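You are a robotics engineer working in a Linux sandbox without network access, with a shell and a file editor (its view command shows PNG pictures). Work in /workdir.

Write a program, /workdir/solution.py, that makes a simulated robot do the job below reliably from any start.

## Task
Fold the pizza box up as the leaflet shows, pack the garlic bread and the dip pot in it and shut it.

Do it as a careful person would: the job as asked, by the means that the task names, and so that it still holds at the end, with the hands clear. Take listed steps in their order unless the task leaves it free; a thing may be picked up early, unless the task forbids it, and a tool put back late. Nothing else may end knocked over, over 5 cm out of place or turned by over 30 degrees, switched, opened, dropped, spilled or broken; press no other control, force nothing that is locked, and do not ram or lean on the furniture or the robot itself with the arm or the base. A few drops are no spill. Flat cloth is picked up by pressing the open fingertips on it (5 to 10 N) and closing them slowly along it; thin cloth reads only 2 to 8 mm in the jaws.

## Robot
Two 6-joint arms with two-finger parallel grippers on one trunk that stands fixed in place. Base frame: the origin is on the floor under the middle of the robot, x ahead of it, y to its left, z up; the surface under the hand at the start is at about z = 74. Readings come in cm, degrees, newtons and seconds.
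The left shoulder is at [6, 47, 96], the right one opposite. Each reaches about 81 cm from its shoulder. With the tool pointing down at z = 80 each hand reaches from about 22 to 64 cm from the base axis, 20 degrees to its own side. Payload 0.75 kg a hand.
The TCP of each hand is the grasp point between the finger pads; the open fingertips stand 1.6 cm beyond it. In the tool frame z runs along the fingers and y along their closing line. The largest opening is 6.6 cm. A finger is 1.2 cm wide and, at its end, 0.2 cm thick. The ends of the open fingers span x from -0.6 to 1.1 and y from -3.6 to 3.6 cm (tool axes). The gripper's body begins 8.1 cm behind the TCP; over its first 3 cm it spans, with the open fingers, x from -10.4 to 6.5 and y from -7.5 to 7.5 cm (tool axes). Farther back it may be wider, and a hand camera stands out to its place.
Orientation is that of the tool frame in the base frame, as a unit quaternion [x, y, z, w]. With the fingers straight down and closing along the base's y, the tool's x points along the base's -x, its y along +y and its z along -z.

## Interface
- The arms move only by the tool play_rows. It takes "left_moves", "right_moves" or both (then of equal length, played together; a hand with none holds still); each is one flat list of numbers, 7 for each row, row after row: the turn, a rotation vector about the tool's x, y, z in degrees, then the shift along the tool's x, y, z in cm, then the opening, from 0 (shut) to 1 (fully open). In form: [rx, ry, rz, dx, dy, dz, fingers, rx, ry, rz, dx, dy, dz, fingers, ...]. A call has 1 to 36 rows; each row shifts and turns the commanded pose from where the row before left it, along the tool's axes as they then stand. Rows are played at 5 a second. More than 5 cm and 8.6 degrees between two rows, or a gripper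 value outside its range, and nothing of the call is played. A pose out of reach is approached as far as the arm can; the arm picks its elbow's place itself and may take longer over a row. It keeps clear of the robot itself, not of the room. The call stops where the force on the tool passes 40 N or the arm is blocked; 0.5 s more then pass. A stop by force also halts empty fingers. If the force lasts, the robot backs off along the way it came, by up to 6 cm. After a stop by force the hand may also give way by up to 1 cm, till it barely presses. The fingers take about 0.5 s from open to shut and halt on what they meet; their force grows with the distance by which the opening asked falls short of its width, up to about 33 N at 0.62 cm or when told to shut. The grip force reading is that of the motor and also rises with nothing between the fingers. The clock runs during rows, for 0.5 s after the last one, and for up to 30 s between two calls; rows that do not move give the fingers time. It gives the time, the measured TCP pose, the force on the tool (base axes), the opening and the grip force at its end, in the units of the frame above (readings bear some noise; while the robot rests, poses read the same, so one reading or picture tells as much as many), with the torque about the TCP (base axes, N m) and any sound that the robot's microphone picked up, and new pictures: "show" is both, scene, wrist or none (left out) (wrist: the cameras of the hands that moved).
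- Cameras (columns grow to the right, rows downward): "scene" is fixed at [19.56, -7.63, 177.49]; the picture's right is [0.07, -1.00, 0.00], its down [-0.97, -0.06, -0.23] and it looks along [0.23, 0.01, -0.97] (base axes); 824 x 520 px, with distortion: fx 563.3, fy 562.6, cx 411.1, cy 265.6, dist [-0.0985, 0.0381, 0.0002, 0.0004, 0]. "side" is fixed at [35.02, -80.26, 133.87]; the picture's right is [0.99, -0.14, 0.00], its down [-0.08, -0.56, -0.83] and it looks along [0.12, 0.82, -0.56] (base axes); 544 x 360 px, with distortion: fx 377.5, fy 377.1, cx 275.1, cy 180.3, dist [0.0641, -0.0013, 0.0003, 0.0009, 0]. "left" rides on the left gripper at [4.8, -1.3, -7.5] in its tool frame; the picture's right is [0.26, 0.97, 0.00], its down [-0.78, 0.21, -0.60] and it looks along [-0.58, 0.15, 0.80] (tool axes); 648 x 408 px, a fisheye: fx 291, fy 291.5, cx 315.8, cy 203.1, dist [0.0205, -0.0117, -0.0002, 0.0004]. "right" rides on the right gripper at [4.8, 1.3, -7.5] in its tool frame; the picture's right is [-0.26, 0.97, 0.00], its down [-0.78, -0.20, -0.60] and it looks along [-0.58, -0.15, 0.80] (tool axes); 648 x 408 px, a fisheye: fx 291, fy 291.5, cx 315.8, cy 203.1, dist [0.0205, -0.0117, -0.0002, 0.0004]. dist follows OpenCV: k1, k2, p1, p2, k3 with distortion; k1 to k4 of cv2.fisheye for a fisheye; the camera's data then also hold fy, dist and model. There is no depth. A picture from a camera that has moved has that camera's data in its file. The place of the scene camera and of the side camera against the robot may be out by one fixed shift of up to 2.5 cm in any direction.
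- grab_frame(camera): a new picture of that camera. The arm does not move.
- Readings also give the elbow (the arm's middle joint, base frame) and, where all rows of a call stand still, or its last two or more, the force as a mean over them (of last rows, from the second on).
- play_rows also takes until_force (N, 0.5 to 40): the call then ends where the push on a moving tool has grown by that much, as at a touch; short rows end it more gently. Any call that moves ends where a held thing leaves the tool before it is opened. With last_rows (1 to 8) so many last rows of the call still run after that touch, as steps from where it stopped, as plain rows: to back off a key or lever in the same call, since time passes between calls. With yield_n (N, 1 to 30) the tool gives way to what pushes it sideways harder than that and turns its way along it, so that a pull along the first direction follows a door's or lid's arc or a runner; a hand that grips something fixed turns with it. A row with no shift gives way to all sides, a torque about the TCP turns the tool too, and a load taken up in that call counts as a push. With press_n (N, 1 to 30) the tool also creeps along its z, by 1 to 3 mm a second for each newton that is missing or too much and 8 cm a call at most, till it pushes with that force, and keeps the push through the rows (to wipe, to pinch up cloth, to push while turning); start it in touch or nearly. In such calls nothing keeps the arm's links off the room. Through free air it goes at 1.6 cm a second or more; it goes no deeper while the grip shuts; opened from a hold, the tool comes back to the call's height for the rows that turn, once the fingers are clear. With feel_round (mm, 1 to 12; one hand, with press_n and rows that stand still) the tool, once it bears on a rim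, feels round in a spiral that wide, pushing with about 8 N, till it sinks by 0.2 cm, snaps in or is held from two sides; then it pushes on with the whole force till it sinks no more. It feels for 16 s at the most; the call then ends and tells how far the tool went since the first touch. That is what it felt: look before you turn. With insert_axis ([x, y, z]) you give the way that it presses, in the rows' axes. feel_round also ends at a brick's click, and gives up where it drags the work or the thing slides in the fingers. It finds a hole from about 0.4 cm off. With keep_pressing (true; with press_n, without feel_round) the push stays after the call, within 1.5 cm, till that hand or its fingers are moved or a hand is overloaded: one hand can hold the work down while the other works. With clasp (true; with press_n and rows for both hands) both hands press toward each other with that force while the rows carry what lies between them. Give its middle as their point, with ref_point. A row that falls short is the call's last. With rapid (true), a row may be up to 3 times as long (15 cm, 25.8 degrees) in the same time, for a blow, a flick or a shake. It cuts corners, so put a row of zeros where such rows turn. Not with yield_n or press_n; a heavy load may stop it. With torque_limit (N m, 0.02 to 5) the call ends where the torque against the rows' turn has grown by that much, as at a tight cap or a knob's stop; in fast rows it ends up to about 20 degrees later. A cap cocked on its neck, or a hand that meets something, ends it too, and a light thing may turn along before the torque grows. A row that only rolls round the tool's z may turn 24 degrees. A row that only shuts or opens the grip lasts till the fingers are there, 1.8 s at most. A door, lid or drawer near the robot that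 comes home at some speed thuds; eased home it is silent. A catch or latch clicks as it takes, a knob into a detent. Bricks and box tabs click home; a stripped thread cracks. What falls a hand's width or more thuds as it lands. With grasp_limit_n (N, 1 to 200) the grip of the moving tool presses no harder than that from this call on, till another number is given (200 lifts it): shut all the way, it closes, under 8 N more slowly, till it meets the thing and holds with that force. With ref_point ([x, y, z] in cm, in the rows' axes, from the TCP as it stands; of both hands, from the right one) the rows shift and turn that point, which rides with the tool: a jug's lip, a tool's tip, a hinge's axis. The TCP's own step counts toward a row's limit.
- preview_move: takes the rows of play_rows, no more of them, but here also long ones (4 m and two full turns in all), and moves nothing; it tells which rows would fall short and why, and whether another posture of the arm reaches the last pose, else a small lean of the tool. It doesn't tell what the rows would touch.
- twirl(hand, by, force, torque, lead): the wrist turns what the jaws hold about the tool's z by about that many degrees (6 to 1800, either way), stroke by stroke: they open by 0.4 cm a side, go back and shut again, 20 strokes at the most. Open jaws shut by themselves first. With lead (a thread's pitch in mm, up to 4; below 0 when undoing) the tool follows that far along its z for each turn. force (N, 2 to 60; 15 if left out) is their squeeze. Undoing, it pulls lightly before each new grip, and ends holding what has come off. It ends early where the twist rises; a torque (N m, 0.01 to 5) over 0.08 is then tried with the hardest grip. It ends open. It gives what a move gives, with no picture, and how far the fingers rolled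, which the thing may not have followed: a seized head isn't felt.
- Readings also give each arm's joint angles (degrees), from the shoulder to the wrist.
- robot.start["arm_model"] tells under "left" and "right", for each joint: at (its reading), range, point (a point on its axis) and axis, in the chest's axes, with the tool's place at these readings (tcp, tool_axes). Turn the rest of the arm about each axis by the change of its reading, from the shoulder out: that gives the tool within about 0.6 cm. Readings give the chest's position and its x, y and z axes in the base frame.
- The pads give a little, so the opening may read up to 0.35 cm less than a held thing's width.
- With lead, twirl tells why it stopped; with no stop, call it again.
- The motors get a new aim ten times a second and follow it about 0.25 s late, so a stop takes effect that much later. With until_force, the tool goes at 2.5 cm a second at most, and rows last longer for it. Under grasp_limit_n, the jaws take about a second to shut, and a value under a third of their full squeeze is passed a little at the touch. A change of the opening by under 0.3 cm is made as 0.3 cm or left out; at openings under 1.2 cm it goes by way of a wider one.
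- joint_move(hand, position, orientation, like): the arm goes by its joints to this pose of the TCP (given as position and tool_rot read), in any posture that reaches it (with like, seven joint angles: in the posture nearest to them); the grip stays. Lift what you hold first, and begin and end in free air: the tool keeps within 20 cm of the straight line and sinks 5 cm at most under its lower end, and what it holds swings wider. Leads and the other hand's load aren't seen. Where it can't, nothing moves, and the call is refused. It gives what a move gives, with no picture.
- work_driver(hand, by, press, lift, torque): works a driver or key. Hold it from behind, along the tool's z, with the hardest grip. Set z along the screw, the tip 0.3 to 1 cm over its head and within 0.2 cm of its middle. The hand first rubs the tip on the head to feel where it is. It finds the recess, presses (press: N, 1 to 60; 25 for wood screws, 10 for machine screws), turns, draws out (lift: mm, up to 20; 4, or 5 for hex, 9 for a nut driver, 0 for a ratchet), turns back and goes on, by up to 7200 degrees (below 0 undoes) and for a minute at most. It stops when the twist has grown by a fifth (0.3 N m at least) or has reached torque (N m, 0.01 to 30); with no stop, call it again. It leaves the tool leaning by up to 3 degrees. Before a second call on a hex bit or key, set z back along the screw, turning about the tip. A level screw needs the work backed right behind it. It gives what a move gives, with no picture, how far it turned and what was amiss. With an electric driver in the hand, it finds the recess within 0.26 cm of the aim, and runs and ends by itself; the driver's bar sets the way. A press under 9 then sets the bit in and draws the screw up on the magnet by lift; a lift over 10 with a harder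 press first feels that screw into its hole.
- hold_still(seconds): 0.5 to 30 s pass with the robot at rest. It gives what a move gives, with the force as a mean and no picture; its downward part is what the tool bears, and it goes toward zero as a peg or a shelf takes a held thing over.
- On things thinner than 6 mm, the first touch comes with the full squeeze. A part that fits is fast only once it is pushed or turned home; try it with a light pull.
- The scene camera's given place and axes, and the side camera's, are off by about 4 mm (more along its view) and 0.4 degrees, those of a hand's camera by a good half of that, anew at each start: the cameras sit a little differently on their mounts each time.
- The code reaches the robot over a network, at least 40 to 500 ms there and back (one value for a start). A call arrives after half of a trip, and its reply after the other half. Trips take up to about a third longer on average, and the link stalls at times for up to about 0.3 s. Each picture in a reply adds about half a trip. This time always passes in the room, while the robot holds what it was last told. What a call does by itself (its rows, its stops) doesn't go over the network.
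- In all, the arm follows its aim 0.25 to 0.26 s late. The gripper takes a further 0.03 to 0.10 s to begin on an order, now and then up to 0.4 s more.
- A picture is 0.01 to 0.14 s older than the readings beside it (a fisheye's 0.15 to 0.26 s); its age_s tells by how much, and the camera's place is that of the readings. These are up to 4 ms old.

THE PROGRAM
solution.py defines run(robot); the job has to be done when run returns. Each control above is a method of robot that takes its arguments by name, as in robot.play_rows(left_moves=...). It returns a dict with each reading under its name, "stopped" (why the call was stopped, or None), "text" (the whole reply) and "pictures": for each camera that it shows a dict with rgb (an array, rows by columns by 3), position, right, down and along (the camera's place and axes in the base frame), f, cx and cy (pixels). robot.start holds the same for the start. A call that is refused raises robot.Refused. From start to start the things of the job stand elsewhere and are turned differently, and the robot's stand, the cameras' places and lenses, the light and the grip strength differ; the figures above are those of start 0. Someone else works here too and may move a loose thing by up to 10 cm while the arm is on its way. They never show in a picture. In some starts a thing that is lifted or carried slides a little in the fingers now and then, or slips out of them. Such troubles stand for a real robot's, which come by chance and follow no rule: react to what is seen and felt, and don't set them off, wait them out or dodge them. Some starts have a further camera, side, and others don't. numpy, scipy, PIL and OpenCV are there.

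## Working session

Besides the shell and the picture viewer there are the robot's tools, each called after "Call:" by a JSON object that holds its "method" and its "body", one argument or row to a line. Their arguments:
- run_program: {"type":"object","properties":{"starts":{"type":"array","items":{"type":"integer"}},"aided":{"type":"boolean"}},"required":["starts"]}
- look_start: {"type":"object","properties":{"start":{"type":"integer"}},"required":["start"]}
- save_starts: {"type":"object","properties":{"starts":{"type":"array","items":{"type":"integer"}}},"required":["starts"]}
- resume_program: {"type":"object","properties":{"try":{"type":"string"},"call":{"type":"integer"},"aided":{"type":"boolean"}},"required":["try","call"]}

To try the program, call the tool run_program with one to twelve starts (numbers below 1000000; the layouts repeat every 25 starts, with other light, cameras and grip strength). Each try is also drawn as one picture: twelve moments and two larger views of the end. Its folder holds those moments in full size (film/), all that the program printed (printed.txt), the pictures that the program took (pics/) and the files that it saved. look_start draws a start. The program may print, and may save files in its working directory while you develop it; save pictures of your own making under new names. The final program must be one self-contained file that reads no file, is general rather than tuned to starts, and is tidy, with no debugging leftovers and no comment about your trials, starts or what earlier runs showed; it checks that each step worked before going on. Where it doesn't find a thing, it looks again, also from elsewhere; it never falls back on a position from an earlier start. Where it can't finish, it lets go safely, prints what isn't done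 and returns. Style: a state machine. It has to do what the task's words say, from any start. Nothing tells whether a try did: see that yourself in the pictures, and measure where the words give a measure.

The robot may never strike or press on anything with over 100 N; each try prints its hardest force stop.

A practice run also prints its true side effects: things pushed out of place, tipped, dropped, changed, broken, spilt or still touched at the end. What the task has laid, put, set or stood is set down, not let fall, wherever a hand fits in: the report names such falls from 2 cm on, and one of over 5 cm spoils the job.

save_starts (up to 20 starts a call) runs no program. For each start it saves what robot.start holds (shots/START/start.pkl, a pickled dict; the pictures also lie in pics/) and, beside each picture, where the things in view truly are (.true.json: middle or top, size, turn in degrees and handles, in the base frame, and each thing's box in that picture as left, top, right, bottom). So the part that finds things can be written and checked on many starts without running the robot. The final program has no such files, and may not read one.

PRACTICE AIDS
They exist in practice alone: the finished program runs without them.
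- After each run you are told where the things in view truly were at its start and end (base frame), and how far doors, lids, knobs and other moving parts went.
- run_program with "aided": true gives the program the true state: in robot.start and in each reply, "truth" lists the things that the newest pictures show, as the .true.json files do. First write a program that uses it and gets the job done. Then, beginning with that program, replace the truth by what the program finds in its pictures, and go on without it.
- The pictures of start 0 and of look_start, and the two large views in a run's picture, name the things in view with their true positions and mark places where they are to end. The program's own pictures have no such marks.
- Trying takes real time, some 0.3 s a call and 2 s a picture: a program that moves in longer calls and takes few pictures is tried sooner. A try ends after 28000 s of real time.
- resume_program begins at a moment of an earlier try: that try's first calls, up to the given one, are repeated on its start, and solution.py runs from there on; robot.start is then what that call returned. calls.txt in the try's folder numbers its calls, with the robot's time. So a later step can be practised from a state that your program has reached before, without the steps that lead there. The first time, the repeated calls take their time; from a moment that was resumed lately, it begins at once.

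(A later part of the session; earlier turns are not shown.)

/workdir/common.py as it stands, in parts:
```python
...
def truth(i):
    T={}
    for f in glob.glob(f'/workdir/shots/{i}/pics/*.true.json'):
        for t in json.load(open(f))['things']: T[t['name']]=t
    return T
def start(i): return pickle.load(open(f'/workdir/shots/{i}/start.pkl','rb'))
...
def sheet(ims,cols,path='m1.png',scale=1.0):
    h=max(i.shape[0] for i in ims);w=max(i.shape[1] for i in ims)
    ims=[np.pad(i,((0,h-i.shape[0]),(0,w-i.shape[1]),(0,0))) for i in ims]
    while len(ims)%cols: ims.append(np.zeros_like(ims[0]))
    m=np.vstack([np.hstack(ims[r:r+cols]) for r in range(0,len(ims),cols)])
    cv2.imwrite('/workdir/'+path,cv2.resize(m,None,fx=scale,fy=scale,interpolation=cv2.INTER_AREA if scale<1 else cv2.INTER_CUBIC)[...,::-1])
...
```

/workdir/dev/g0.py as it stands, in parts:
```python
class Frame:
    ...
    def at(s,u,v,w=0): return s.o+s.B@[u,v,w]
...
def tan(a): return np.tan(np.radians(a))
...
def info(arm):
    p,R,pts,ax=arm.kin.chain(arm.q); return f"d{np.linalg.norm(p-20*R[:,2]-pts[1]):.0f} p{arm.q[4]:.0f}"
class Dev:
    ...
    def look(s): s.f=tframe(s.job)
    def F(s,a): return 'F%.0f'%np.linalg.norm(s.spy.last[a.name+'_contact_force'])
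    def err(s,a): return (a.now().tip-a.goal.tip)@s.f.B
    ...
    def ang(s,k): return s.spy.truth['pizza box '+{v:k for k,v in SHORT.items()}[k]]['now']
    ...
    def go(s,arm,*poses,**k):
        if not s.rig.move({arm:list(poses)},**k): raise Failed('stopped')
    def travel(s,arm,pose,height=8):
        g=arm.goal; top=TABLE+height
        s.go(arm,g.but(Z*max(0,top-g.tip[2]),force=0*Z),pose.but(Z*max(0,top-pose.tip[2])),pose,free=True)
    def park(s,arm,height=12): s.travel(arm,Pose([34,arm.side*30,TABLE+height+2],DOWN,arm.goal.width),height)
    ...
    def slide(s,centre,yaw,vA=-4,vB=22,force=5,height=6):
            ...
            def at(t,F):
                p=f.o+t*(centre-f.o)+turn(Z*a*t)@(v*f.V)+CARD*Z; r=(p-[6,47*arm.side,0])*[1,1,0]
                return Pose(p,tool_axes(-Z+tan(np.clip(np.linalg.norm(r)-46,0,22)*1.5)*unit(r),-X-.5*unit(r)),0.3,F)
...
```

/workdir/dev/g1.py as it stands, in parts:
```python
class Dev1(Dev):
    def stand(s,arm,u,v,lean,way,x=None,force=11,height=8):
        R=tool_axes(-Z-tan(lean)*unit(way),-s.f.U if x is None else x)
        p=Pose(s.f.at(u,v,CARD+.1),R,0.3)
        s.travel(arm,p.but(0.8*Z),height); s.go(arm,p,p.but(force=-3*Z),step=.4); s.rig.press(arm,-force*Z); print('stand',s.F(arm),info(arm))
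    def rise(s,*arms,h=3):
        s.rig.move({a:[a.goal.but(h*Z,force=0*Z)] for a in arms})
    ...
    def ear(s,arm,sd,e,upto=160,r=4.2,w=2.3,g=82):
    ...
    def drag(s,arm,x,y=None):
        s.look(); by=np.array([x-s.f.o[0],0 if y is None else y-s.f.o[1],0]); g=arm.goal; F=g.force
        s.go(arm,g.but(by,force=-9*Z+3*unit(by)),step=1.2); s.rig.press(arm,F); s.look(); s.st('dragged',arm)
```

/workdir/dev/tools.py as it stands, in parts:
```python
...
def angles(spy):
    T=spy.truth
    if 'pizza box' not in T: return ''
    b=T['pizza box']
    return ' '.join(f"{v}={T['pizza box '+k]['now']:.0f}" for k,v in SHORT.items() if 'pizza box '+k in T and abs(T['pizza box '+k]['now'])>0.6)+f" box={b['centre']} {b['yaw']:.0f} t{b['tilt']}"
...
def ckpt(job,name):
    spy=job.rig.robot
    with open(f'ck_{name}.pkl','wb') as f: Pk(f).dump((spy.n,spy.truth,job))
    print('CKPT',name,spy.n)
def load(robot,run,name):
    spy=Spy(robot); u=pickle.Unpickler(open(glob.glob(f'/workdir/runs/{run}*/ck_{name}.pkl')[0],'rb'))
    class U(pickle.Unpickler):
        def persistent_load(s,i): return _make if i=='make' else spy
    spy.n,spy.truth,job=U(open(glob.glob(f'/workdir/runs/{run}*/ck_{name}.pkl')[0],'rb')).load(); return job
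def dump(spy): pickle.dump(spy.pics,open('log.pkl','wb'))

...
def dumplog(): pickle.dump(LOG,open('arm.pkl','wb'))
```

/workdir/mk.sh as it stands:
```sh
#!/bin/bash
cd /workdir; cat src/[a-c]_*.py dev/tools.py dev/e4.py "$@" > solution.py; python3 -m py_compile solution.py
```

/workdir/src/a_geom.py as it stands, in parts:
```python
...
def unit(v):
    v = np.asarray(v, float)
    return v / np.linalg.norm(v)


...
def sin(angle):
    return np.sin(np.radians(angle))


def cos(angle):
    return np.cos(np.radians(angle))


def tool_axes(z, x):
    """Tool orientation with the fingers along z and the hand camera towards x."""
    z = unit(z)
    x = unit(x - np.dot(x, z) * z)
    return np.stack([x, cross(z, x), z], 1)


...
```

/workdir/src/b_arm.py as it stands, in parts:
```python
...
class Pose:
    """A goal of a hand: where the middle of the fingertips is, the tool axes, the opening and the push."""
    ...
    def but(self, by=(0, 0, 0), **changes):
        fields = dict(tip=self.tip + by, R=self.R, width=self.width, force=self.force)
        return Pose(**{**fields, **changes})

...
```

View /workdir/runs/048_start1/film.png

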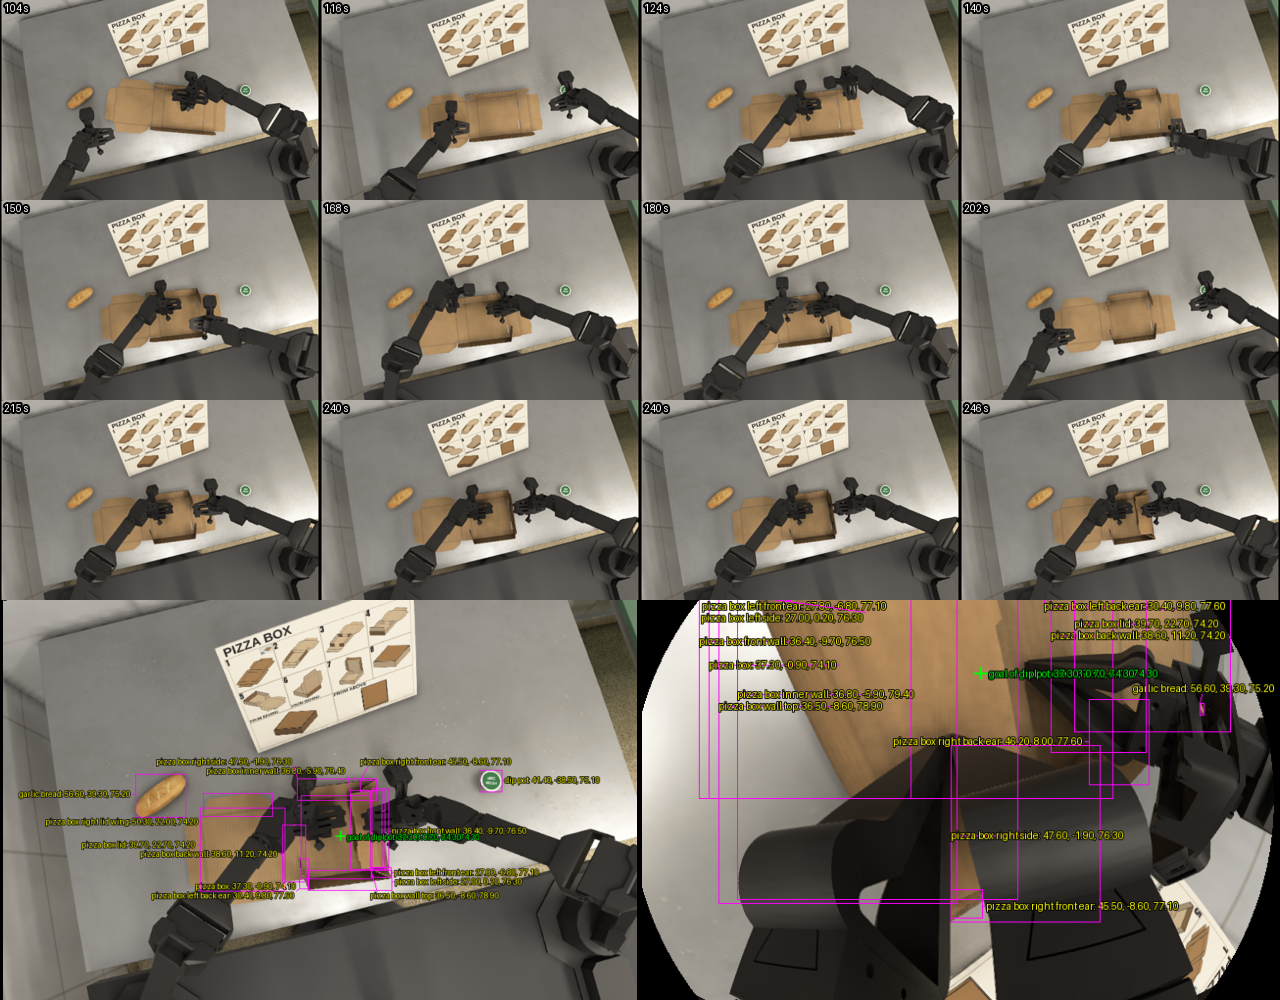

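View /workdir/start0/pics/000_scene.png

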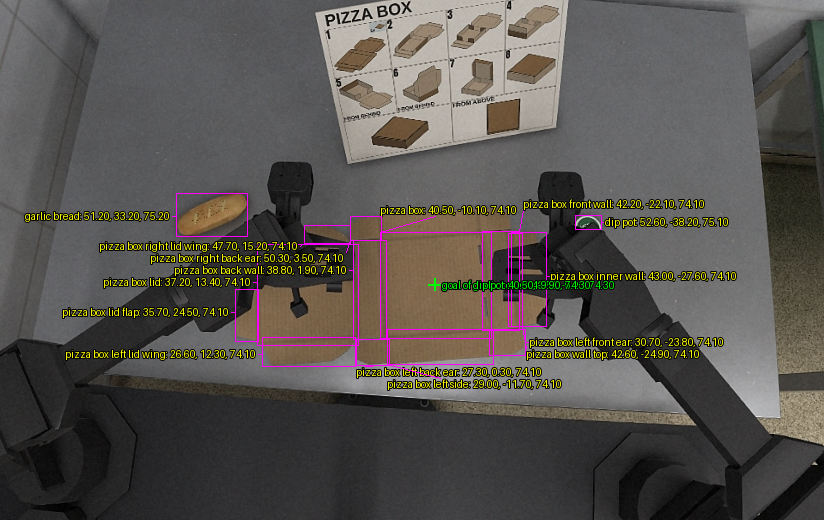

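```bash
cd /workdir && cat runs/048_start1/printed.txt; python3 -c "
from common import *
T=truth(1)
for k,v in T.items(): print(k,{a:b for a,b in v.items() if a!='name'})
"
```

```text
42 [ 0.4  -0.01  0.47] F12 d34 p30 Ls=65 Rs=65 Lfe=79 Rfe=79 fw=29 wt=12 iw=11 box=[37.3, -0.9, 74.1] -6 t0
66 [0.34 0.27 0.46] F16 d37 p32 Ls=65 Rs=65 Lfe=79 Rfe=79 fw=57 wt=11 iw=10 box=[37.3, -0.9, 74.1] -6 t0
90 [0.27 0.16 0.33] F17 d40 p34 Ls=65 Rs=65 Lfe=87 Rfe=87 fw=85 wt=8 iw=7 box=[37.3, -0.9, 74.1] -6 t0
CKPT up 113
b15 [0.03 0.07 0.09] F17 d41 p34 Ls=65 Rs=65 Lfe=94 Rfe=94 fw=91 wt=8 iw=7 box=[37.3, -0.9, 74.1] -6 t0
b30 [0.17 0.07 0.01] F17 d41 p34 Ls=65 Rs=65 Lfe=108 Rfe=108 fw=98 wt=8 iw=7 box=[37.3, -0.9, 74.1] -6 t0
b45 [0.17 0.13 0.09] F18 d42 p33 Ls=64 Rs=64 Lfe=120 Rfe=120 fw=101 wt=14 iw=11 box=[37.3, -0.9, 74.1] -6 t0
b60 [0.24 0.29 0.26] F17 d43 p32 Ls=63 Rs=63 Lfe=132 Rfe=134 fw=104 wt=22 iw=13 box=[37.3, -0.9, 74.1] -6 t0
b75 [0.31 0.23 0.34] F17 d43 p32 Ls=62 Rs=63 Lfe=141 Rfe=142 fw=107 wt=32 iw=13 box=[37.3, -0.9, 74.1] -6 t0
b90 [0.3  0.47 0.6 ] F16 d43 p30 Ls=61 Rs=62 Lfe=146 Rfe=146 fw=108 wt=50 iw=12 box=[37.3, -0.9, 74.1] -6 t0
pizza box {'centre': [38.6, -1.4, 74.1], 'size': [18.3, 19.3, 0.3], 'yaw': 7.0, 'tilt': 0, 'foot_top_z': [74.0, 74.3], 'box': [105, -18, 299, 171]}
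garlic bread {'centre': [56.6, 39.3, 75.2], 'size': [14.0, 5.4, 2.4], 'yaw': 115.0, 'tilt': 0, 'foot_top_z': [74.0, 76.4], 'box': [404, 249, 482, 283]}
pizza box inside {'top': [38.5, -1.2, 74.3], 'size': [15.6, 15.6], 'yaw': 7.0}
dip pot {'centre': [41.4, -38.5, 75.1], 'size': [5.2, 5.2, 2.2], 'yaw': 73.0, 'tilt': 0, 'foot_top_z': [74.0, 76.2], 'box': [-7, 54, 27, 105]}
pizza box back wall {'centre': [37.0, 10.6, 74.1], 'moves': 'turns', 'axis': [0.99, 0.13, 0.0], 'pivot': [37.3, 8.2, 74.1], 'now': -0.0, 'shut_open': [90.0, 0.0], 'box': [280, 9, 352, 170]}
pizza box left back ear {'centre': [25.5, 9.0, 74.1], 'handles': [[26.2, 11.3, 74.1]], 'moves': 'turns', 'axis': [0.99, 0.13, 0.0], 'pivot': [25.8, 6.3, 74.1], 'now': 0.0, 'shut_open': [90.0, 0.0], 'box': [296, -34, 358, 14]}
pizza box lid {'centre': [35.5, 22.1, 74.1], 'moves': 'turns', 'axis': [0.99, 0.13, 0.0], 'pivot': [36.7, 13.0, 74.1], 'now': 0.0, 'shut_open': [90.0, 0.0], 'box': [319, 18, 509, 182]}
pizza box left lid wing {'centre': [24.9, 21.1, 74.1], 'handles': [[23.4, 22.0, 74.1]], 'moves': 'turns', 'axis': [-0.13, 0.99, 0.0], 'pivot': [26.9, 21.0, 74.1], 'now': 0.0, 'shut_open': [90.0, 0.0], 'box': [350, -10, 497, 63]}
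pizza box right back ear {'centre': [48.5, 12.1, 74.1], 'handles': [[47.8, 14.1, 74.1]], 'moves': 'turns', 'axis': [0.99, 0.13, 0.0], 'pivot': [48.9, 9.3, 74.1], 'now': 0.0, 'shut_open': [90.0, 0.0], 'box': [274, 166, 322, 199]}
pizza box left side {'centre': [27.0, -2.9, 74.1], 'moves': 'turns', 'axis': [-0.13, 0.99, 0.0], 'pivot': [29.5, -2.6, 74.1], 'now': 0.0, 'shut_open': [90.0, 0.0], 'box': [115, -59, 304, 36]}
pizza box left front ear {'centre': [28.7, -15.1, 74.1], 'handles': [[29.9, -17.2, 74.1]], 'moves': 'turns', 'axis': [-0.99, -0.13, 0.0], 'pivot': [28.2, -12.2, 74.1], 'now': -0.0, 'shut_open': [90.0, 0.0], 'box': [84, -38, 150, 24]}
pizza box right lid wing {'centre': [46.0, 23.8, 74.1], 'handles': [[47.2, 25.1, 74.1]], 'moves': 'turns', 'axis': [0.13, -0.99, 0.0], 'pivot': [44.1, 23.2, 74.1], 'now': 0.0, 'shut_open': [90.0, 0.0], 'box': [325, 167, 410, 207]}
pizza box front wall {'centre': [40.1, -13.4, 74.1], 'moves': 'turns', 'axis': [-0.99, -0.13, 0.0], 'pivot': [39.8, -11.0, 74.1], 'now': -0.0, 'shut_open': [90.0, 0.0], 'box': [74, -6, 162, 132]}
pizza box wall top {'centre': [40.5, -16.2, 74.1], 'moves': 'turns', 'axis': [-0.99, -0.13, 0.0], 'pivot': [40.5, -15.9, 74.1], 'now': -0.0, 'shut_open': [90.0, 0.0], 'box': [72, 4, 134, 132]}
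pizza box inner wall {'centre': [40.9, -18.9, 74.1], 'handles': [[41.1, -20.5, 74.1]], 'moves': 'turns', 'axis': [-0.99, -0.13, 0.0], 'pivot': [40.5, -16.5, 74.1], 'now': 0.0, 'shut_open': [90.0, 0.0], 'box': [46, 1, 132, 138]}
pizza box right side {'centre': [50.1, 0.1, 74.1], 'moves': 'turns', 'axis': [0.13, -0.99, 0.0], 'pivot': [47.6, -0.2, 74.1], 'now': 0.0, 'shut_open': [90.0, 0.0], 'box': [199, 156, 277, 197]}
```

```bash
cd /workdir && for r in 040 041 047; do echo == $r; cut -c1-170 runs/${r}_start1/printed.txt | grep -v TEXT; done
```

```text
== 040
lift [-0.47  0.08 -0.29] F20 F31 Rs=11 box=[39.3, -> Rs=11 box=[39.3, -7.7, 74.1] -18 t0
at90 [0.31 0.03 0.45] F21 d47 p50 Rs=87 box=[39.4, -7.8, 74.1] -18 t0
flat [1.04 0.03 0.99] F22 d44 p44 Rs=143 Rfe=-17 Rbe=-17 box=[39.4, -7.8, 74.1] -18 t0
free [-0.02 -0.27 -0.18] F18 d48 p53 Rs=74 Rfe=-6 Rbe=-6 box=[39.4, -7.8, 74.1] -18 t0
CKPT far 39
lift [1.39 0.42 0.59] F9 F31 Ls=3 Rs=74 Rfe=- -> Ls=3 Rs=74 Rfe=-6 Rbe=-6 box=[39.3, -7.1, 74.1] -18 t0
lift [1.39 0.41 0.53] F10 F30 Ls=5 Rs=74 Rfe=- -> Ls=5 Rs=74 Rfe=-6 Rbe=-6 box=[39.5, -7.1, 74.1] -18 t0
lift [0.36 0.02 0.35] F12 F29 Ls=49 Rs=74 Rfe= -> Ls=20 Rs=74 Rfe=-6 Rbe=-6 box=[39.5, -7.2, 74.1] -18 t0
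at90 [ 0.07 -0.24  0.2 ] F20 d46 p42 Ls=96 Rs=74 Rfe=-6 Rbe=-6 box=[39.6, -7.2, 74.1] -18 t0
stopped: stopped in row 9 (left hand): the force on the tool passed its limit at 40 N (the readings are from after the stop); the commanded pose is now the measured one
FAILED stopped
== 041
lift [1.54 0.57 0.57] F8 F31 Rs=74 Rfe=-6 Rbe -> Rs=74 Rfe=-6 Rbe=-6 box=[39.4, -7.1, 74.1] -18 t0
lift [1.45 0.42 0.67] F7 F30 Ls=4 Rs=74 Rfe=- -> Ls=4 Rs=74 Rfe=-6 Rbe=-6 box=[39.4, -7.1, 74.1] -18 t0
lift [ 0.42 -0.06  0.34] F12 F29 Ls=51 Rs=74 Rfe= -> Ls=22 Rs=74 Rfe=-6 Rbe=-6 box=[39.5, -7.2, 74.1] -18 t0
at90 [-0.06 -0.17  0.13] F19 d46 p42 Ls=95 Rs=74 Rfe=-6 Rbe=-6 box=[39.5, -7.2, 74.1] -18 t0
flat [-0.27 -0.21 -0.02] F26 d49 p46 Ls=137 Rs=74 Lfe=-5 Rfe=-6 Lbe=-5 Rbe=-6 box=[39.5, -7.2, 74.1] -18 t0
free [ 0.12 -0.02  0.11] F19 d44 p39 Ls=70 Rs=74 Lfe=-1 Rfe=-6 Lbe=-1 Rbe=-6 box=[39.5, -7.2, 74.1] -18 t0
CKPT sides 60
slid [-0.05  0.17  0.32] F10 d49 p48 Ls=69 Rs=74 Lfe=-1 Rfe=-6 Lbe=-1 Rbe=-6 box=[38.4, -3.6, 74.2] -9 t0
CKPT s2 65
ear90 [0.03 0.22 0.14] F17 d43 p34 Ls=69 Rs=88 Lfe=-1 Rfe=91 Lbe=-1 Rbe=-6 box=[38.5, -3.7, 74.1] -9 t0
ear [ 0.23 -0.23  0.16] F18 d47 p38 Ls=69 Rs=71 Lfe=-1 Rfe=148 Lbe=-1 Rbe=-6 box=[38.5, -3.7, 74.1] -9 t0
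ear90 [-0.04  0.03  0.14] F15 d36 p23 Ls=83 Rs=69 Lfe=88 Rfe=75 Lbe=-1 Rbe=-6 box=[38.5, -3.8, 74.1] -9 t0
ear [-0.12 -0.15  0.01] F16 d39 p24 Ls=66 Rs=69 Lfe=144 Rfe=75 Lbe=-1 Rbe=-6 box=[38.5, -3.8, 74.1] -9 t0
stopped: stopped in row 4 (right hand): the force on the tool passed its limit at 40 N (the readings are from after the stop); the commanded pose is now the measured one
FAILED stopped
== 047
stand F22 d56 p60
ear30 [-0.08  0.1  -0.13] F18 d49 p63 Ls=69 Rs=80 Lfe=-1 Rfe=33 Lbe=-1 Rbe=-6 box=[37.3, -4.8, 74.1] -7 t0
ear [ 0.31 -0.14 -0.03] F10 d54 p68 Ls=69 Rs=64 Lfe=-1 Rfe=156 Lbe=-1 Rbe=-6 box=[37.3, -4.8, 74.1] -7 t0
ear30 [ 0.11 -0.11 -0.07] F15 d37 p38 Ls=77 Rs=62 Lfe=34 Rfe=79 Lbe=-1 Rbe=-6 box=[37.3, -4.8, 74.1] -7 t0
ear [-0.05  0.07 -0.1 ] F17 d44 p47 Ls=67 Rs=62 Lfe=155 Rfe=79 Lbe=-1 Rbe=-6 box=[37.3, -4.8, 74.1] -7 t0
dragged [-0.    0.07  0.02] F23 d51 p52 Ls=67 Rs=62 Lfe=79 Rfe=79 Lbe=-1 Rbe=-6 box=[36.6, 0.6, 74.1] -6 t0
stand F21 d50 p43
ear30 [0.04 0.06 0.06] F23 d51 p57 Ls=67 Rs=79 Lfe=79 Rfe=79 Lbe=-1 Rbe=31 box=[36.4, 1.1, 74.1] -6 t0
ear [ 0.06 -0.08  0.26] F36 d59 p82 Ls=67 Rs=67 Lfe=79 Rfe=79 Lbe=-1 Rbe=156 box=[36.4, 1.1, 74.1] -6 t0
ear30 [-0.1  -0.13  0.04] F15 d39 p38 Ls=78 Rs=65 Lfe=79 Rfe=79 Lbe=36 Rbe=81 box=[36.4, 1.1, 74.1] -6 t0
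ear [-0.01 -0.06 -0.12] F16 d45 p46 Ls=66 Rs=65 Lfe=79 Rfe=79 Lbe=154 Rbe=81 box=[36.4, 1.1, 74.1] -6 t0
dragged [ 0.08 -0.11 -0.02] F23 d50 p43 Ls=65 Rs=65 Lfe=79 Rfe=79 Lbe=78 Rbe=81 box=[37.5, -0.4, 74.1] -6 t0
ears [-0.09  0.01  0.08] F15 d36 p59 Ls=65 Rs=65 Lfe=79 Rfe=79 Lbe=78 Rbe=81 box=[37.2, -0.9, 74.2] -6 t0
CKPT ears 94
stand F19 d53 p56
chain [-0.11  0.3   0.1 ] F10 d42 p46 Ls=65 Rs=65 Lfe=79 Rfe=79 Lbe=78 Rbe=81 box=[37.3, -0.9, 74.1] -6 t0
rel [0.09 0.27 0.13] F16 d39 p44 Ls=65 Rs=65 Lfe=79 Rfe=79 Lbe=78 Rbe=81 box=[37.3, -0.9, 74.1] -6 t0
chain [0.   0.35 0.21] F11 d42 p46 Ls=65 Rs=65 Lfe=79 Rfe=79 Lbe=78 Rbe=81 fw=1 box=[37.3, -0.9, 74.1] -6 t0
rel [-0.06  0.29 -0.02] F17 d39 p44 Ls=65 Rs=65 Lfe=79 Rfe=79 Lbe=78 Rbe=81 fw=1 box=[37.3, -0.9, 74.1] -6 t0
chain [0.05 0.21 0.05] F10 d42 p46 Ls=65 Rs=65 Lfe=79 Rfe=79 Lbe=78 Rbe=81 fw=7 wt=-1 box=[37.3, -0.9, 74.1] -6 t0
rel [0.   0.22 0.04] F16 d39 p44 Ls=65 Rs=65 Lfe=79 Rfe=79 Lbe=78 Rbe=81 fw=7 wt=-1 box=[37.3, -0.9, 74.1] -6 t0
CKPT chain 109
```

```bash
cd /workdir && python3 -c "
from common import *
s=start(0); c=s['pictures']['scene']
im=c['rgb'][0:170,310:575]
sheet([im],1,scale=4.5)
"
```

```text
(no output)
```

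View /workdir/m1.png

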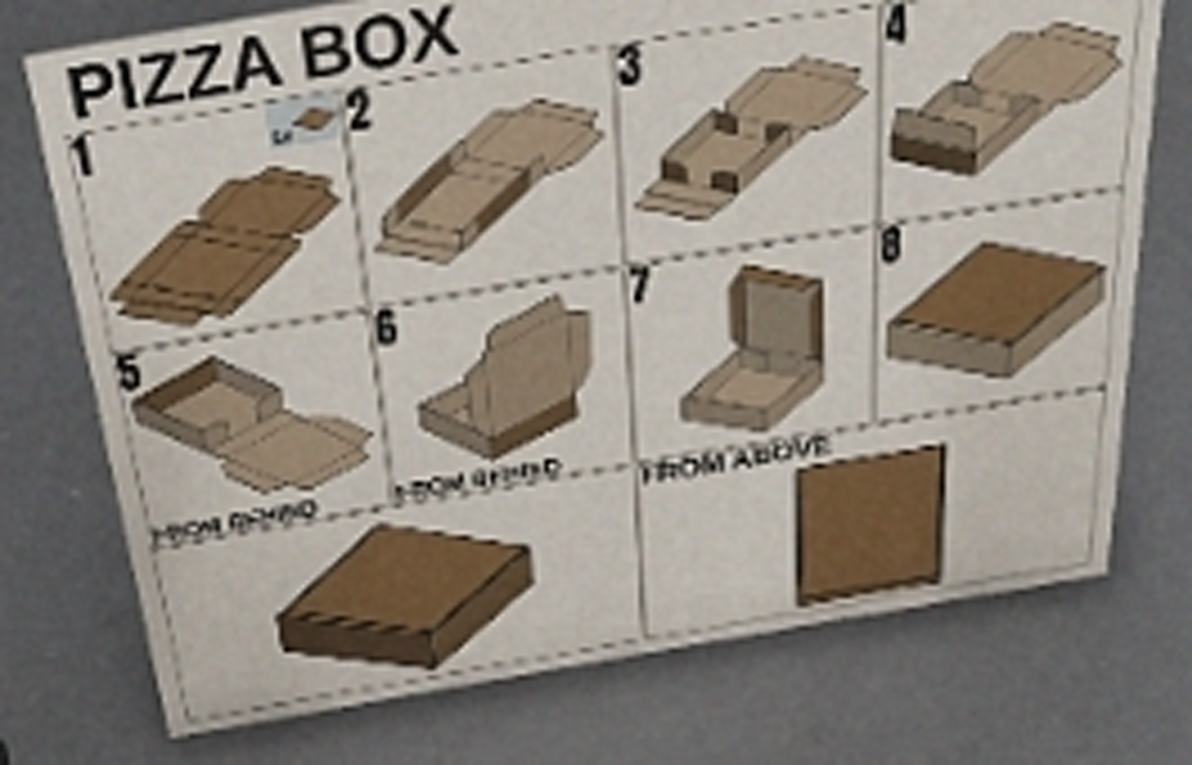

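```bash
cd /workdir
cat > dev/g2.py <<'E'
END=np.array([.52,.37]); TAPER=np.array([.21,.41])
def peg_at(point,R,toward,force=0*Z):
    return Pose(point-END@np.abs(toward@R[:,:2])*toward+END@np.abs(R[2,:2])*Z,R,.3,force)
def overhang(R,toward):
    return (TAPER@np.abs(toward@R[:,:2])-toward@R[:,2])/-R[2,2]
class Dev2(Dev1):
    keys=None
    def st(s,tag,a):
        t=angles(s.spy).split(' box='); print(tag,s.err(a),s.F(a),info(a),' '.join(w for w in t[0].split() if s.keys is None or w.split('=')[0] in s.keys),t[1])
    def pry(s,arm,R,hinge,N,L,push=13,press=4,pull=8,upto=40,height=8):
        P=lambda r,w,F=0*Z:peg_at(hinge+r*N+w*Z,R,-N,F)
        s.travel(arm,P(L+.8,.6),height)
        s.go(arm,P(L+.8,0),P(L+.8,-.1,-2*Z),P(L+.4,-.1,-Z),P(L,-.1,-Z),P(L,-.1,-Z-4*N),P(L,-.1,-press*Z-6*N),step=.4)
        way=[P(L,-.1,-press*Z-push*N)]*2
        for a in (0,4,8,12,17,22,28,34,upto):
            rad=cos(a)*N+sin(a)*Z; way.append(P(L*cos(a),L*sin(a)-.1,-push*rad*min(1,1.4-a/45)+pull*min(1,a/10)*(cos(a)*Z-sin(a)*N)*min(1,1.4-a/45)))
        s.go(arm,*way); s.st('pry',arm)
        s.go(arm,P(L+1.5,L*sin(upto)+.3),step=1.5)
    def arc(s,R,hinge,N,L,a,F=4.5,deep=1.2):
        t=cos(a)*Z-sin(a)*N
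        if a<=90:
            w=max(.15,L*sin(a)-deep)
            return peg_at(hinge+(L*cos(a)+.15*sin(a)+max(0,overhang(R,-N))*(L*sin(a)-w))*N+w*Z,R,-N,F*t*min(1,a/35)-F/2*N*cos(a))
        return peg_at(hinge+(L-deep)*(cos(a)*N+sin(a)*Z)+.15*Z-.15*t,R,-N,F*t)
    def snap(s,*cams):
        for c in cams: s.spy.grab_frame(camera=c)
E
cat > dev/x10.py <<'E'
def run(robot):
    job=load(robot,'047','ears'); d=Dev2(job); A,B=d.A,d.B; spy=d.spy; d.keys='Ls Rs Lfe Rfe fw wt iw'.split()
    try:
        d.look(); d.stand(B,0,0,25,d.f.V+.5*d.f.U,force=14); d.drag(B,35.5,8); d.rise(B,h=8); d.look(); f=d.f
        d.stand(B,0,-12.6,35,f.V+.2*f.U,force=18,height=8); d.look(); f=d.f; V=f.V
        R=tool_axes(-Z+tan(22)*V,-f.U); ckpt(job,'held')
        for i in range(4):
            d.pry(A,R,f.at(0,-14.55),-V,5.42,height=8 if i==0 else 2); d.st('rel',A); d.look(); f=d.f
            if d.ang('wt')+d.ang('iw')>5: break
        d.rise(B,h=8); d.stand(B,0,1,27,f.V+.3*f.U,force=16); d.look(); f=d.f; ckpt(job,'pried')
        R=tool_axes(-Z+tan(25)*V,-f.U); h=f.at(0,-14.55); L=5.42
        d.travel(A,peg_at(h-(L+1.5)*V+.2*Z,R,V),2)
        d.go(A,*[d.arc(R,h,-V,L,a) for a in np.arange(15,61,7.5)],step=1); d.st('60',A)
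        d.go(A,*[d.arc(R,h,-V,L,a) for a in np.arange(67.5,91,7.5)],step=1); d.st('90',A)
        for b in (120,150,170):
            d.go(A,*[d.arc(R,h,-V,L,a) for a in (b-15,b-7,b)],step=1); d.st(str(b),A)
            if b==120: ckpt(job,'b120')
        d.go(A,*[d.arc(R,h,-V,L,a,F=0) for a in (160,140,120,100,80,60)],step=1.2); d.st('free',A); ckpt(job,'hook')
        d.snap('right')
    except Failed as e: print('FAILED',e)
    dumplog(); dump(spy)
E
./mk.sh dev/g0.py dev/g1.py dev/g2.py dev/x10.py
```

```text
(no output)
```

Call:
{"method": "resume_program", "body": {
  "try": "047_start1",
  "call": 94,
  "aided": true
}}

```text
start 1: the program ran to its end; ended at 250 s after 29 calls; force stops 0; side effects: pizza box is still touched; picture: runs/049_start1/film.png
truly, at the start (base frame, cm): pizza box middle [38.6, -1.4, 74.1], turned 7.0 degrees; garlic bread middle [56.6, 39.3, 75.2], turned 115.0 degrees; pizza box inside top [38.5, -1.2, 74.3], turned 7.0 degrees; dip pot middle [41.4, -38.5, 75.1], turned 73.0 degrees; pizza box back wall middle [37.0, 10.6, 74.1], turned to -0.0 degrees (shut 90.0, open 0.0); pizza box left back ear middle [25.5, 9.0, 74.1], turned to 0.0 degrees (shut 90.0, open 0.0); pizza box lid middle [35.5, 22.1, 74.1], turned to 0.0 degrees (shut 90.0, open 0.0); pizza box left lid wing middle [24.9, 21.1, 74.1], turned to 0.0 degrees (shut 90.0, open 0.0); pizza box right back ear middle [48.5, 12.1, 74.1], turned to 0.0 degrees (shut 90.0, open 0.0); pizza box left side middle [27.0, -2.9, 74.1], turned to 0.0 degrees (shut 90.0, open 0.0); pizza box left front ear middle [28.7, -15.1, 74.1], turned to -0.0 degrees (shut 90.0, open 0.0); pizza box right lid wing middle [46.0, 23.8, 74.1], turned to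 0.0 degrees (shut 90.0, open 0.0); pizza box front wall middle [40.1, -13.4, 74.1], turned to -0.0 degrees (shut 90.0, open 0.0); pizza box wall top middle [40.5, -16.2, 74.1], turned to -0.0 degrees (shut 90.0, open 0.0); pizza box inner wall middle [40.9, -18.9, 74.1], turned to 0.0 degrees (shut 90.0, open 0.0); pizza box right side middle [50.1, 0.1, 74.1], turned to 0.0 degrees (shut 90.0, open 0.0)
truly, at the end (base frame, cm): pizza box middle [34.9, 7.7, 74.1], turned -7.0 degrees; garlic bread middle [56.6, 39.3, 75.2], turned 115.0 degrees; pizza box inside top [35.0, 7.9, 74.3], turned -7.0 degrees; dip pot middle [41.4, -38.5, 75.1], turned 73.0 degrees; pizza box inner wall middle [33.1, -7.0, 77.3], turned to 3.2 degrees (shut 90.0, open 0.0); pizza box wall top middle [33.1, -6.7, 74.5], turned to 81.3 degrees (shut 90.0, open 0.0); pizza box front wall middle [33.4, -4.3, 74.2], turned to 0.3 degrees (shut 90.0, open 0.0); pizza box right side middle [45.1, 6.5, 76.4], turned to 64.9 degrees (shut 90.0, open 0.0); pizza box left side middle [24.8, 9.0, 76.4], turned to 64.9 degrees (shut 90.0, open 0.0); pizza box back wall middle [36.5, 19.8, 74.1], turned to 0.0 degrees (shut 90.0, open 0.0); pizza box right front ear middle [41.2, -3.0, 77.6], turned to 79.5 degrees (shut 90.0, open 0.0); pizza box right back ear middle [43.8, 16.4, 77.5], turned to 81.1 degrees (shut 90.0, open 0.0); pizza box left front ear middle [26.2, -1.1, 77.6], turned to 79.3 degrees (shut 90.0, open 0.0); pizza box left back ear middle [28.5, 18.5, 77.5], turned to 78.1 degrees (shut 90.0, open 0.0); pizza box lid middle [38.0, 31.3, 74.1], turned to -0.0 degrees (shut 90.0, open 0.0); pizza box right lid wing middle [48.5, 30.3, 74.2], turned to 0.0 degrees (shut 90.0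, open 0.0)
truly, parts that move: pizza box back wall turns from 90 (shut) to 0 (open) degrees: -0 at the start, -0 to -0 on the way, 0 at the end; pizza box left back ear turns from 90 (shut) to 0 (open) degrees: 0 at the start, -0.7 to 153.5 on the way, 78.1 at the end; pizza box lid turns from 90 (shut) to 0 (open) degrees: 0 at the start, 0 to 0 on the way, -0 at the end; pizza box left lid wing turns from 90 (shut) to 0 (open) degrees: 0 at the start, 0 to 0.1 on the way, 0.1 at the end; pizza box right back ear turns from 90 (shut) to 0 (open) degrees: 0 at the start, -6.1 to 155.6 on the way, 81.1 at the end; pizza box left side turns from 90 (shut) to 0 (open) degrees: 0 at the start, 0 to 78.3 on the way, 64.9 at the end; pizza box left front ear turns from 90 (shut) to 0 (open) degrees: -0 at the start, -0.7 to 155.1 on the way, 79.3 at the end; pizza box right lid wing turns from 90 (shut) to 0 (open) degrees: 0 at the start, 0 to 0 on the way, 0 at the end
stand F26 d55 p59
dragged [ 0.04  0.07 -0.03] F20 d47 p49 Ls=65 Rs=65 Lfe=79 Rfe=79 [35.3, 6.9, 74.1] -7 t0
stand F30 d52 p43
CKPT held 103
pry [-0.03  0.17 -0.13] F13 d38 p26 Ls=65 Rs=65 Lfe=79 Rfe=79 wt=24 iw=15 [35.0, 7.2, 74.2] -7 t0
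rel [-0.11  0.32  0.04] F16 d36 p25 Ls=65 Rs=65 Lfe=79 Rfe=79 wt=5 iw=-1 [35.0, 7.2, 74.2] -7 t0
pry [0.09 0.37 0.03] F12 d38 p26 Ls=65 Rs=65 Lfe=79 Rfe=79 wt=32 iw=14 [35.0, 7.3, 74.2] -7 t0
rel [0.06 0.27 0.08] F16 d36 p26 Ls=65 Rs=65 Lfe=79 Rfe=79 wt=10 iw=-1 [35.0, 7.3, 74.2] -7 t0
stand F24 d45 p44
CKPT pried 115
60 [0.42 0.44 1.13] F11 d38 p25 Ls=65 Rs=65 Lfe=79 Rfe=79 wt=50 iw=15 [34.9, 7.8, 74.1] -7 t0
90 [0.4  0.7  1.05] F18 d41 p27 Ls=65 Rs=65 Lfe=79 Rfe=79 wt=83 iw=14 [34.9, 7.8, 74.1] -7 t0
120 [0.43 0.69 0.8 ] F16 d42 p28 Ls=65 Rs=65 Lfe=79 Rfe=79 wt=108 iw=13 [34.9, 7.8, 74.1] -7 t0
CKPT b120 119
150 [ 0.23  0.1  -0.18] F15 d44 p27 Ls=65 Rs=65 Lfe=89 Rfe=89 wt=139 iw=12 [34.9, 7.7, 74.1] -7 t0
170 [0.25 0.05 0.03] F21 d44 p26 Ls=65 Rs=65 Lfe=102 Rfe=102 wt=157 iw=14 [34.9, 7.7, 74.1] -7 t0
free [-0.08  0.2   0.08] F17 d38 p25 Ls=65 Rs=65 Lfe=79 Rfe=80 wt=81 iw=3 [34.9, 7.7, 74.1] -7 t0
CKPT hook 122
```

```bash
cd /workdir && cat > dev/x11.py <<'E'
def run(robot):
    job=load(robot,'049','hook'); d=Dev2(job); A,B=d.A,d.B; spy=d.spy; d.keys='Ls Rs Lfe Rfe fw wt iw'.split()
    try:
        d.look(); f=d.f
        d.rise(B,h=2); d.stand(B,0,4,27,f.V+.3*f.U,force=17,height=2); d.look(); f=d.f; V=f.V
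        R=tool_axes(-Z+tan(26)*V,-f.U); h=f.at(0,-9.65); L=5.05
        for i in range(4):
            d.pry(A,R,h,-V,L,height=2); d.st('rel',A); d.look(); f=d.f; h=f.at(0,-9.65)
            if d.ang('fw')>7: break
        L=4.9; d.travel(A,peg_at(h-(L+1.2)*V+.15*Z,R,V),1)
        d.go(A,*[d.arc(R,h,-V,L,a) for a in np.arange(10,46,5)],step=1); d.st('45',A)
        for a in (60,75,90):
            d.go(A,*[d.arc(R,h,-V,L,x) for x in (a-10,a-5,a)],step=1); d.st(str(a),A)
        ckpt(job,'up'); d.snap('left')
        d.go(A,*[d.arc(R,h,-V,L,a,F=0) for a in (80,70,60,50,40)],d.arc(R,h,-V,L,35,F=0).but(-V),step=1.2); d.st('free',A); ckpt(job,'free')
        d.snap('left')
    except Failed as e: print('FAILED',e)
    dumplog(); dump(spy)
E
./mk.sh dev/g0.py dev/g1.py dev/g2.py dev/x11.py
```

```text
(no output)
```

Call:
{"method": "resume_program", "body": {
  "try": "049_start1",
  "call": 122,
  "aided": true
}}

```text
start 1: the program ran to its end; ended at 270 s after 16 calls; force stops 0; side effects: pizza box is still touched; picture: runs/050_start1/film.png
truly, at the start (base frame, cm): pizza box middle [38.6, -1.4, 74.1], turned 7.0 degrees; garlic bread middle [56.6, 39.3, 75.2], turned 115.0 degrees; pizza box inside top [38.5, -1.2, 74.3], turned 7.0 degrees; dip pot middle [41.4, -38.5, 75.1], turned 73.0 degrees; pizza box back wall middle [37.0, 10.6, 74.1], turned to -0.0 degrees (shut 90.0, open 0.0); pizza box left back ear middle [25.5, 9.0, 74.1], turned to 0.0 degrees (shut 90.0, open 0.0); pizza box lid middle [35.5, 22.1, 74.1], turned to 0.0 degrees (shut 90.0, open 0.0); pizza box left lid wing middle [24.9, 21.1, 74.1], turned to 0.0 degrees (shut 90.0, open 0.0); pizza box right back ear middle [48.5, 12.1, 74.1], turned to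 0.0 degrees (shut 90.0, open 0.0); pizza box left side middle [27.0, -2.9, 74.1], turned to 0.0 degrees (shut 90.0, open 0.0); pizza box left front ear middle [28.7, -15.1, 74.1], turned to -0.0 degrees (shut 90.0, open 0.0); pizza box right lid wing middle [46.0, 23.8, 74.1], turned to 0.0 degrees (shut 90.0, open 0.0); pizza box front wall middle [40.1, -13.4, 74.1], turned to -0.0 degrees (shut 90.0, open 0.0); pizza box wall top middle [40.5, -16.2, 74.1], turned to -0.0 degrees (shut 90.0, open 0.0); pizza box inner wall middle [40.9, -18.9, 74.1], turned to 0.0 degrees (shut 90.0, open 0.0); pizza box right side middle [50.1, 0.1, 74.1], turned to 0.0 degrees (shut 90.0, open 0.0)
truly, at the end (base frame, cm): pizza box middle [34.9, 7.9, 74.1], turned -7.0 degrees; garlic bread middle [56.6, 39.3, 75.2], turned 115.0 degrees; pizza box inside top [34.9, 8.0, 74.3], turned -7.0 degrees; dip pot middle [41.4, -38.5, 75.1], turned 73.0 degrees; pizza box wall top middle [33.2, -5.2, 77.8], turned to 64.0 degrees (shut 90.0, open 0.0); pizza box front wall middle [33.4, -3.5, 75.8], turned to 43.0 degrees (shut 90.0, open 0.0); pizza box inner wall middle [33.3, -4.3, 80.4], turned to 1.7 degrees (shut 90.0, open 0.0); pizza box back wall middle [36.4, 19.9, 74.1], turned to 0.0 degrees (shut 90.0, open 0.0); pizza box right front ear middle [41.1, -2.9, 77.6], turned to 79.5 degrees (shut 90.0, open 0.0); pizza box right back ear middle [43.7, 16.6, 77.5], turned to 81.1 degrees (shut 90.0, open 0.0); pizza box left front ear middle [26.1, -0.9, 77.6], turned to 79.3 degrees (shut 90.0, open 0.0); pizza box left back ear middle [28.5, 18.7, 77.5], turned to 78.1 degrees (shut 90.0, open 0.0); pizza box right side middle [44.9, 6.6, 76.4], turned to 65.9 degrees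 (shut 90.0, open 0.0); pizza box left side middle [24.8, 9.2, 76.4], turned to 65.4 degrees (shut 90.0, open 0.0); pizza box lid middle [37.9, 31.4, 74.1], turned to -0.0 degrees (shut 90.0, open 0.0); pizza box right lid wing middle [48.5, 30.4, 74.2], turned to 0.0 degrees (shut 90.0, open 0.0)
truly, parts that move: pizza box back wall turns from 90 (shut) to 0 (open) degrees: -0 at the start, -0 to -0 on the way, 0 at the end; pizza box left back ear turns from 90 (shut) to 0 (open) degrees: 0 at the start, 0 to 78.3 on the way, 78.1 at the end; pizza box lid turns from 90 (shut) to 0 (open) degrees: 0 at the start, 0 to 0 on the way, -0 at the end; pizza box left lid wing turns from 90 (shut) to 0 (open) degrees: 0 at the start, 0 to 0.1 on the way, 0.1 at the end; pizza box right back ear turns from 90 (shut) to 0 (open) degrees: 0 at the start, 0 to 81.3 on the way, 81.1 at the end; pizza box left side turns from 90 (shut) to 0 (open) degrees: 0 at the start, 0 to 65.4 on the way, 65.4 at the end; pizza box left front ear turns from 90 (shut) to 0 (open) degrees: -0 at the start, -0 to 115.5 on the way, 79.3 at the end; pizza box right lid wing turns from 90 (shut) to 0 (open) degrees: 0 at the start, 0 to 0 on the way, 0 at the end
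stand F23 d43 p43
pry [ 0.1   0.04 -0.23] F14 d41 p25 Ls=65 Rs=65 Lfe=79 Rfe=79 fw=38 wt=86 iw=3 [34.9, 7.9, 74.1] -7 t0
rel [0.09 0.3  0.09] F17 d39 p24 Ls=65 Rs=65 Lfe=79 Rfe=79 fw=15 wt=82 iw=3 [34.9, 7.9, 74.1] -7 t0
45 [0.16 0.06 0.32] F11 d42 p25 Ls=65 Rs=65 Lfe=79 Rfe=79 fw=43 wt=82 iw=3 [34.9, 7.9, 74.1] -7 t0
60 [0.19 0.13 0.51] F20 d42 p26 Ls=65 Rs=65 Lfe=85 Rfe=85 fw=60 wt=76 iw=3 [34.9, 7.9, 74.1] -7 t0
75 [0.2  0.23 0.63] F21 d43 p28 Ls=65 Rs=65 Lfe=99 Rfe=99 fw=76 wt=69 iw=2 [34.9, 7.9, 74.1] -7 t0
90 [0.27 0.1  0.38] F21 d44 p29 Ls=65 Rs=66 Lfe=115 Rfe=115 fw=90 wt=59 iw=2 [34.9, 7.9, 74.1] -7 t0
CKPT up 135
free [-0.06  0.31  0.05] F18 d40 p23 Ls=65 Rs=66 Lfe=79 Rfe=80 fw=43 wt=64 iw=2 [34.9, 7.9, 74.1] -7 t0
CKPT free 137
```

```bash
cd /workdir
cat >> dev/g2.py <<'E'
    def front_hook(s,upto=150):
        A,B=s.A,s.B; s.look(); f=s.f
        s.stand(B,0,-12.6,35,f.V+.2*f.U,force=17,height=8); s.look(); f=s.f; V=f.V
        R=tool_axes(-Z+tan(22)*V,-f.U)
        for i in range(4):
            s.pry(A,R,f.at(0,-14.55),-V,5.42,upto=48,height=8 if i==0 else 2); s.look(); f=s.f
            if s.ang('wt')+s.ang('iw')>5: break
        s.rise(B,h=8); s.stand(B,0,4,27,f.V+.3*f.U,force=17); s.look(); f=s.f
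        R=tool_axes(-Z+tan(25)*V,-f.U); h=f.at(0,-14.55); L=5.42
        s.travel(A,peg_at(h-(L+1.5)*V+.2*Z,R,V),2)
        s.go(A,*[s.arc(R,h,-V,L,a) for a in np.r_[15:91:7.5,np.linspace(98,upto,7)]],step=1); s.st('hook',A)
        s.go(A,*[s.arc(R,h,-V,L,a,F=0) for a in np.linspace(upto-10,55,6)],step=1.2); s.st('free',A)
        R=tool_axes(-Z+tan(26)*V,-f.U)
        for i in range(4):
            s.look(); h=s.f.at(0,-9.65); s.pry(A,R,h,-V,5.05,height=2); s.st('rel',A)
            if s.ang('fw')>7: break
        s.look(); h=s.f.at(0,-9.65); L=4.9; s.travel(A,peg_at(h-(L+1.2)*V+.15*Z,R,V),1)
        s.go(A,*[s.arc(R,h,-V,L,a) for a in np.arange(10,61,5)],step=1); s.st('60',A)
        for a in (75,90):
            s.go(A,*[s.arc(R,h,-V,L,x,F=6) for x in (a-10,a-5,a)],step=1); s.st(str(a),A)
        s.go(A,*[s.arc(R,h,-V,L,a,F=0) for a in (80,70,60,50,40)],s.arc(R,h,-V,L,35,F=0).but(-V),step=1.2); s.st('free',A)
    def straddle(s,v,w,lean,width,F=0*Z,skew=.15,u=0):
        """(v,w): the end of the trailing finger's inner face."""
        f=s.f; y=cos(lean)*f.V+sin(lean)*Z; z=unit(sin(lean)*f.V-cos(lean)*Z-skew*min(1,lean/25)*f.U)
        return Pose(f.at(u,v,w)+y*width/2,tool_axes(z,-f.U),width,F)
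E
cat > dev/x12.py <<'E'
def run(robot):
    job=load(robot,'041','sides'); d=Dev2(job); A,B=d.A,d.B; spy=d.spy; d.keys='Ls Rs Lfe Rfe fw wt iw'.split()
    try:
        d.slide([37,-3],8,force=10,height=8); d.park(B); d.look(); f=d.f
        d.stand(A,2,-3,22,-f.V+.3*f.U,force=16); d.drag(A,35.5,4)
        d.ear(B,1,1); d.ear(B,-1,1); d.park(B); d.drag(A,37,-3); d.rise(A,h=6); d.park(A); d.look(); f=d.f
        d.stand(B,2,3,22,f.V+.3*f.U,force=16); ckpt(job,'back'); d.ear(A,1,-1,upto=105); d.ear(A,-1,-1,upto=105); d.park(A); d.drag(B,35.5,10)
        d.rise(B,h=8); ckpt(job,'ears')
        d.front_hook(); ckpt(job,'hook'); d.snap('left')
    except Failed as e: print('FAILED',e)
    dumplog(); dump(spy)
E
./mk.sh dev/g0.py dev/g1.py dev/g2.py dev/x12.py
```

```text
(no output)
```

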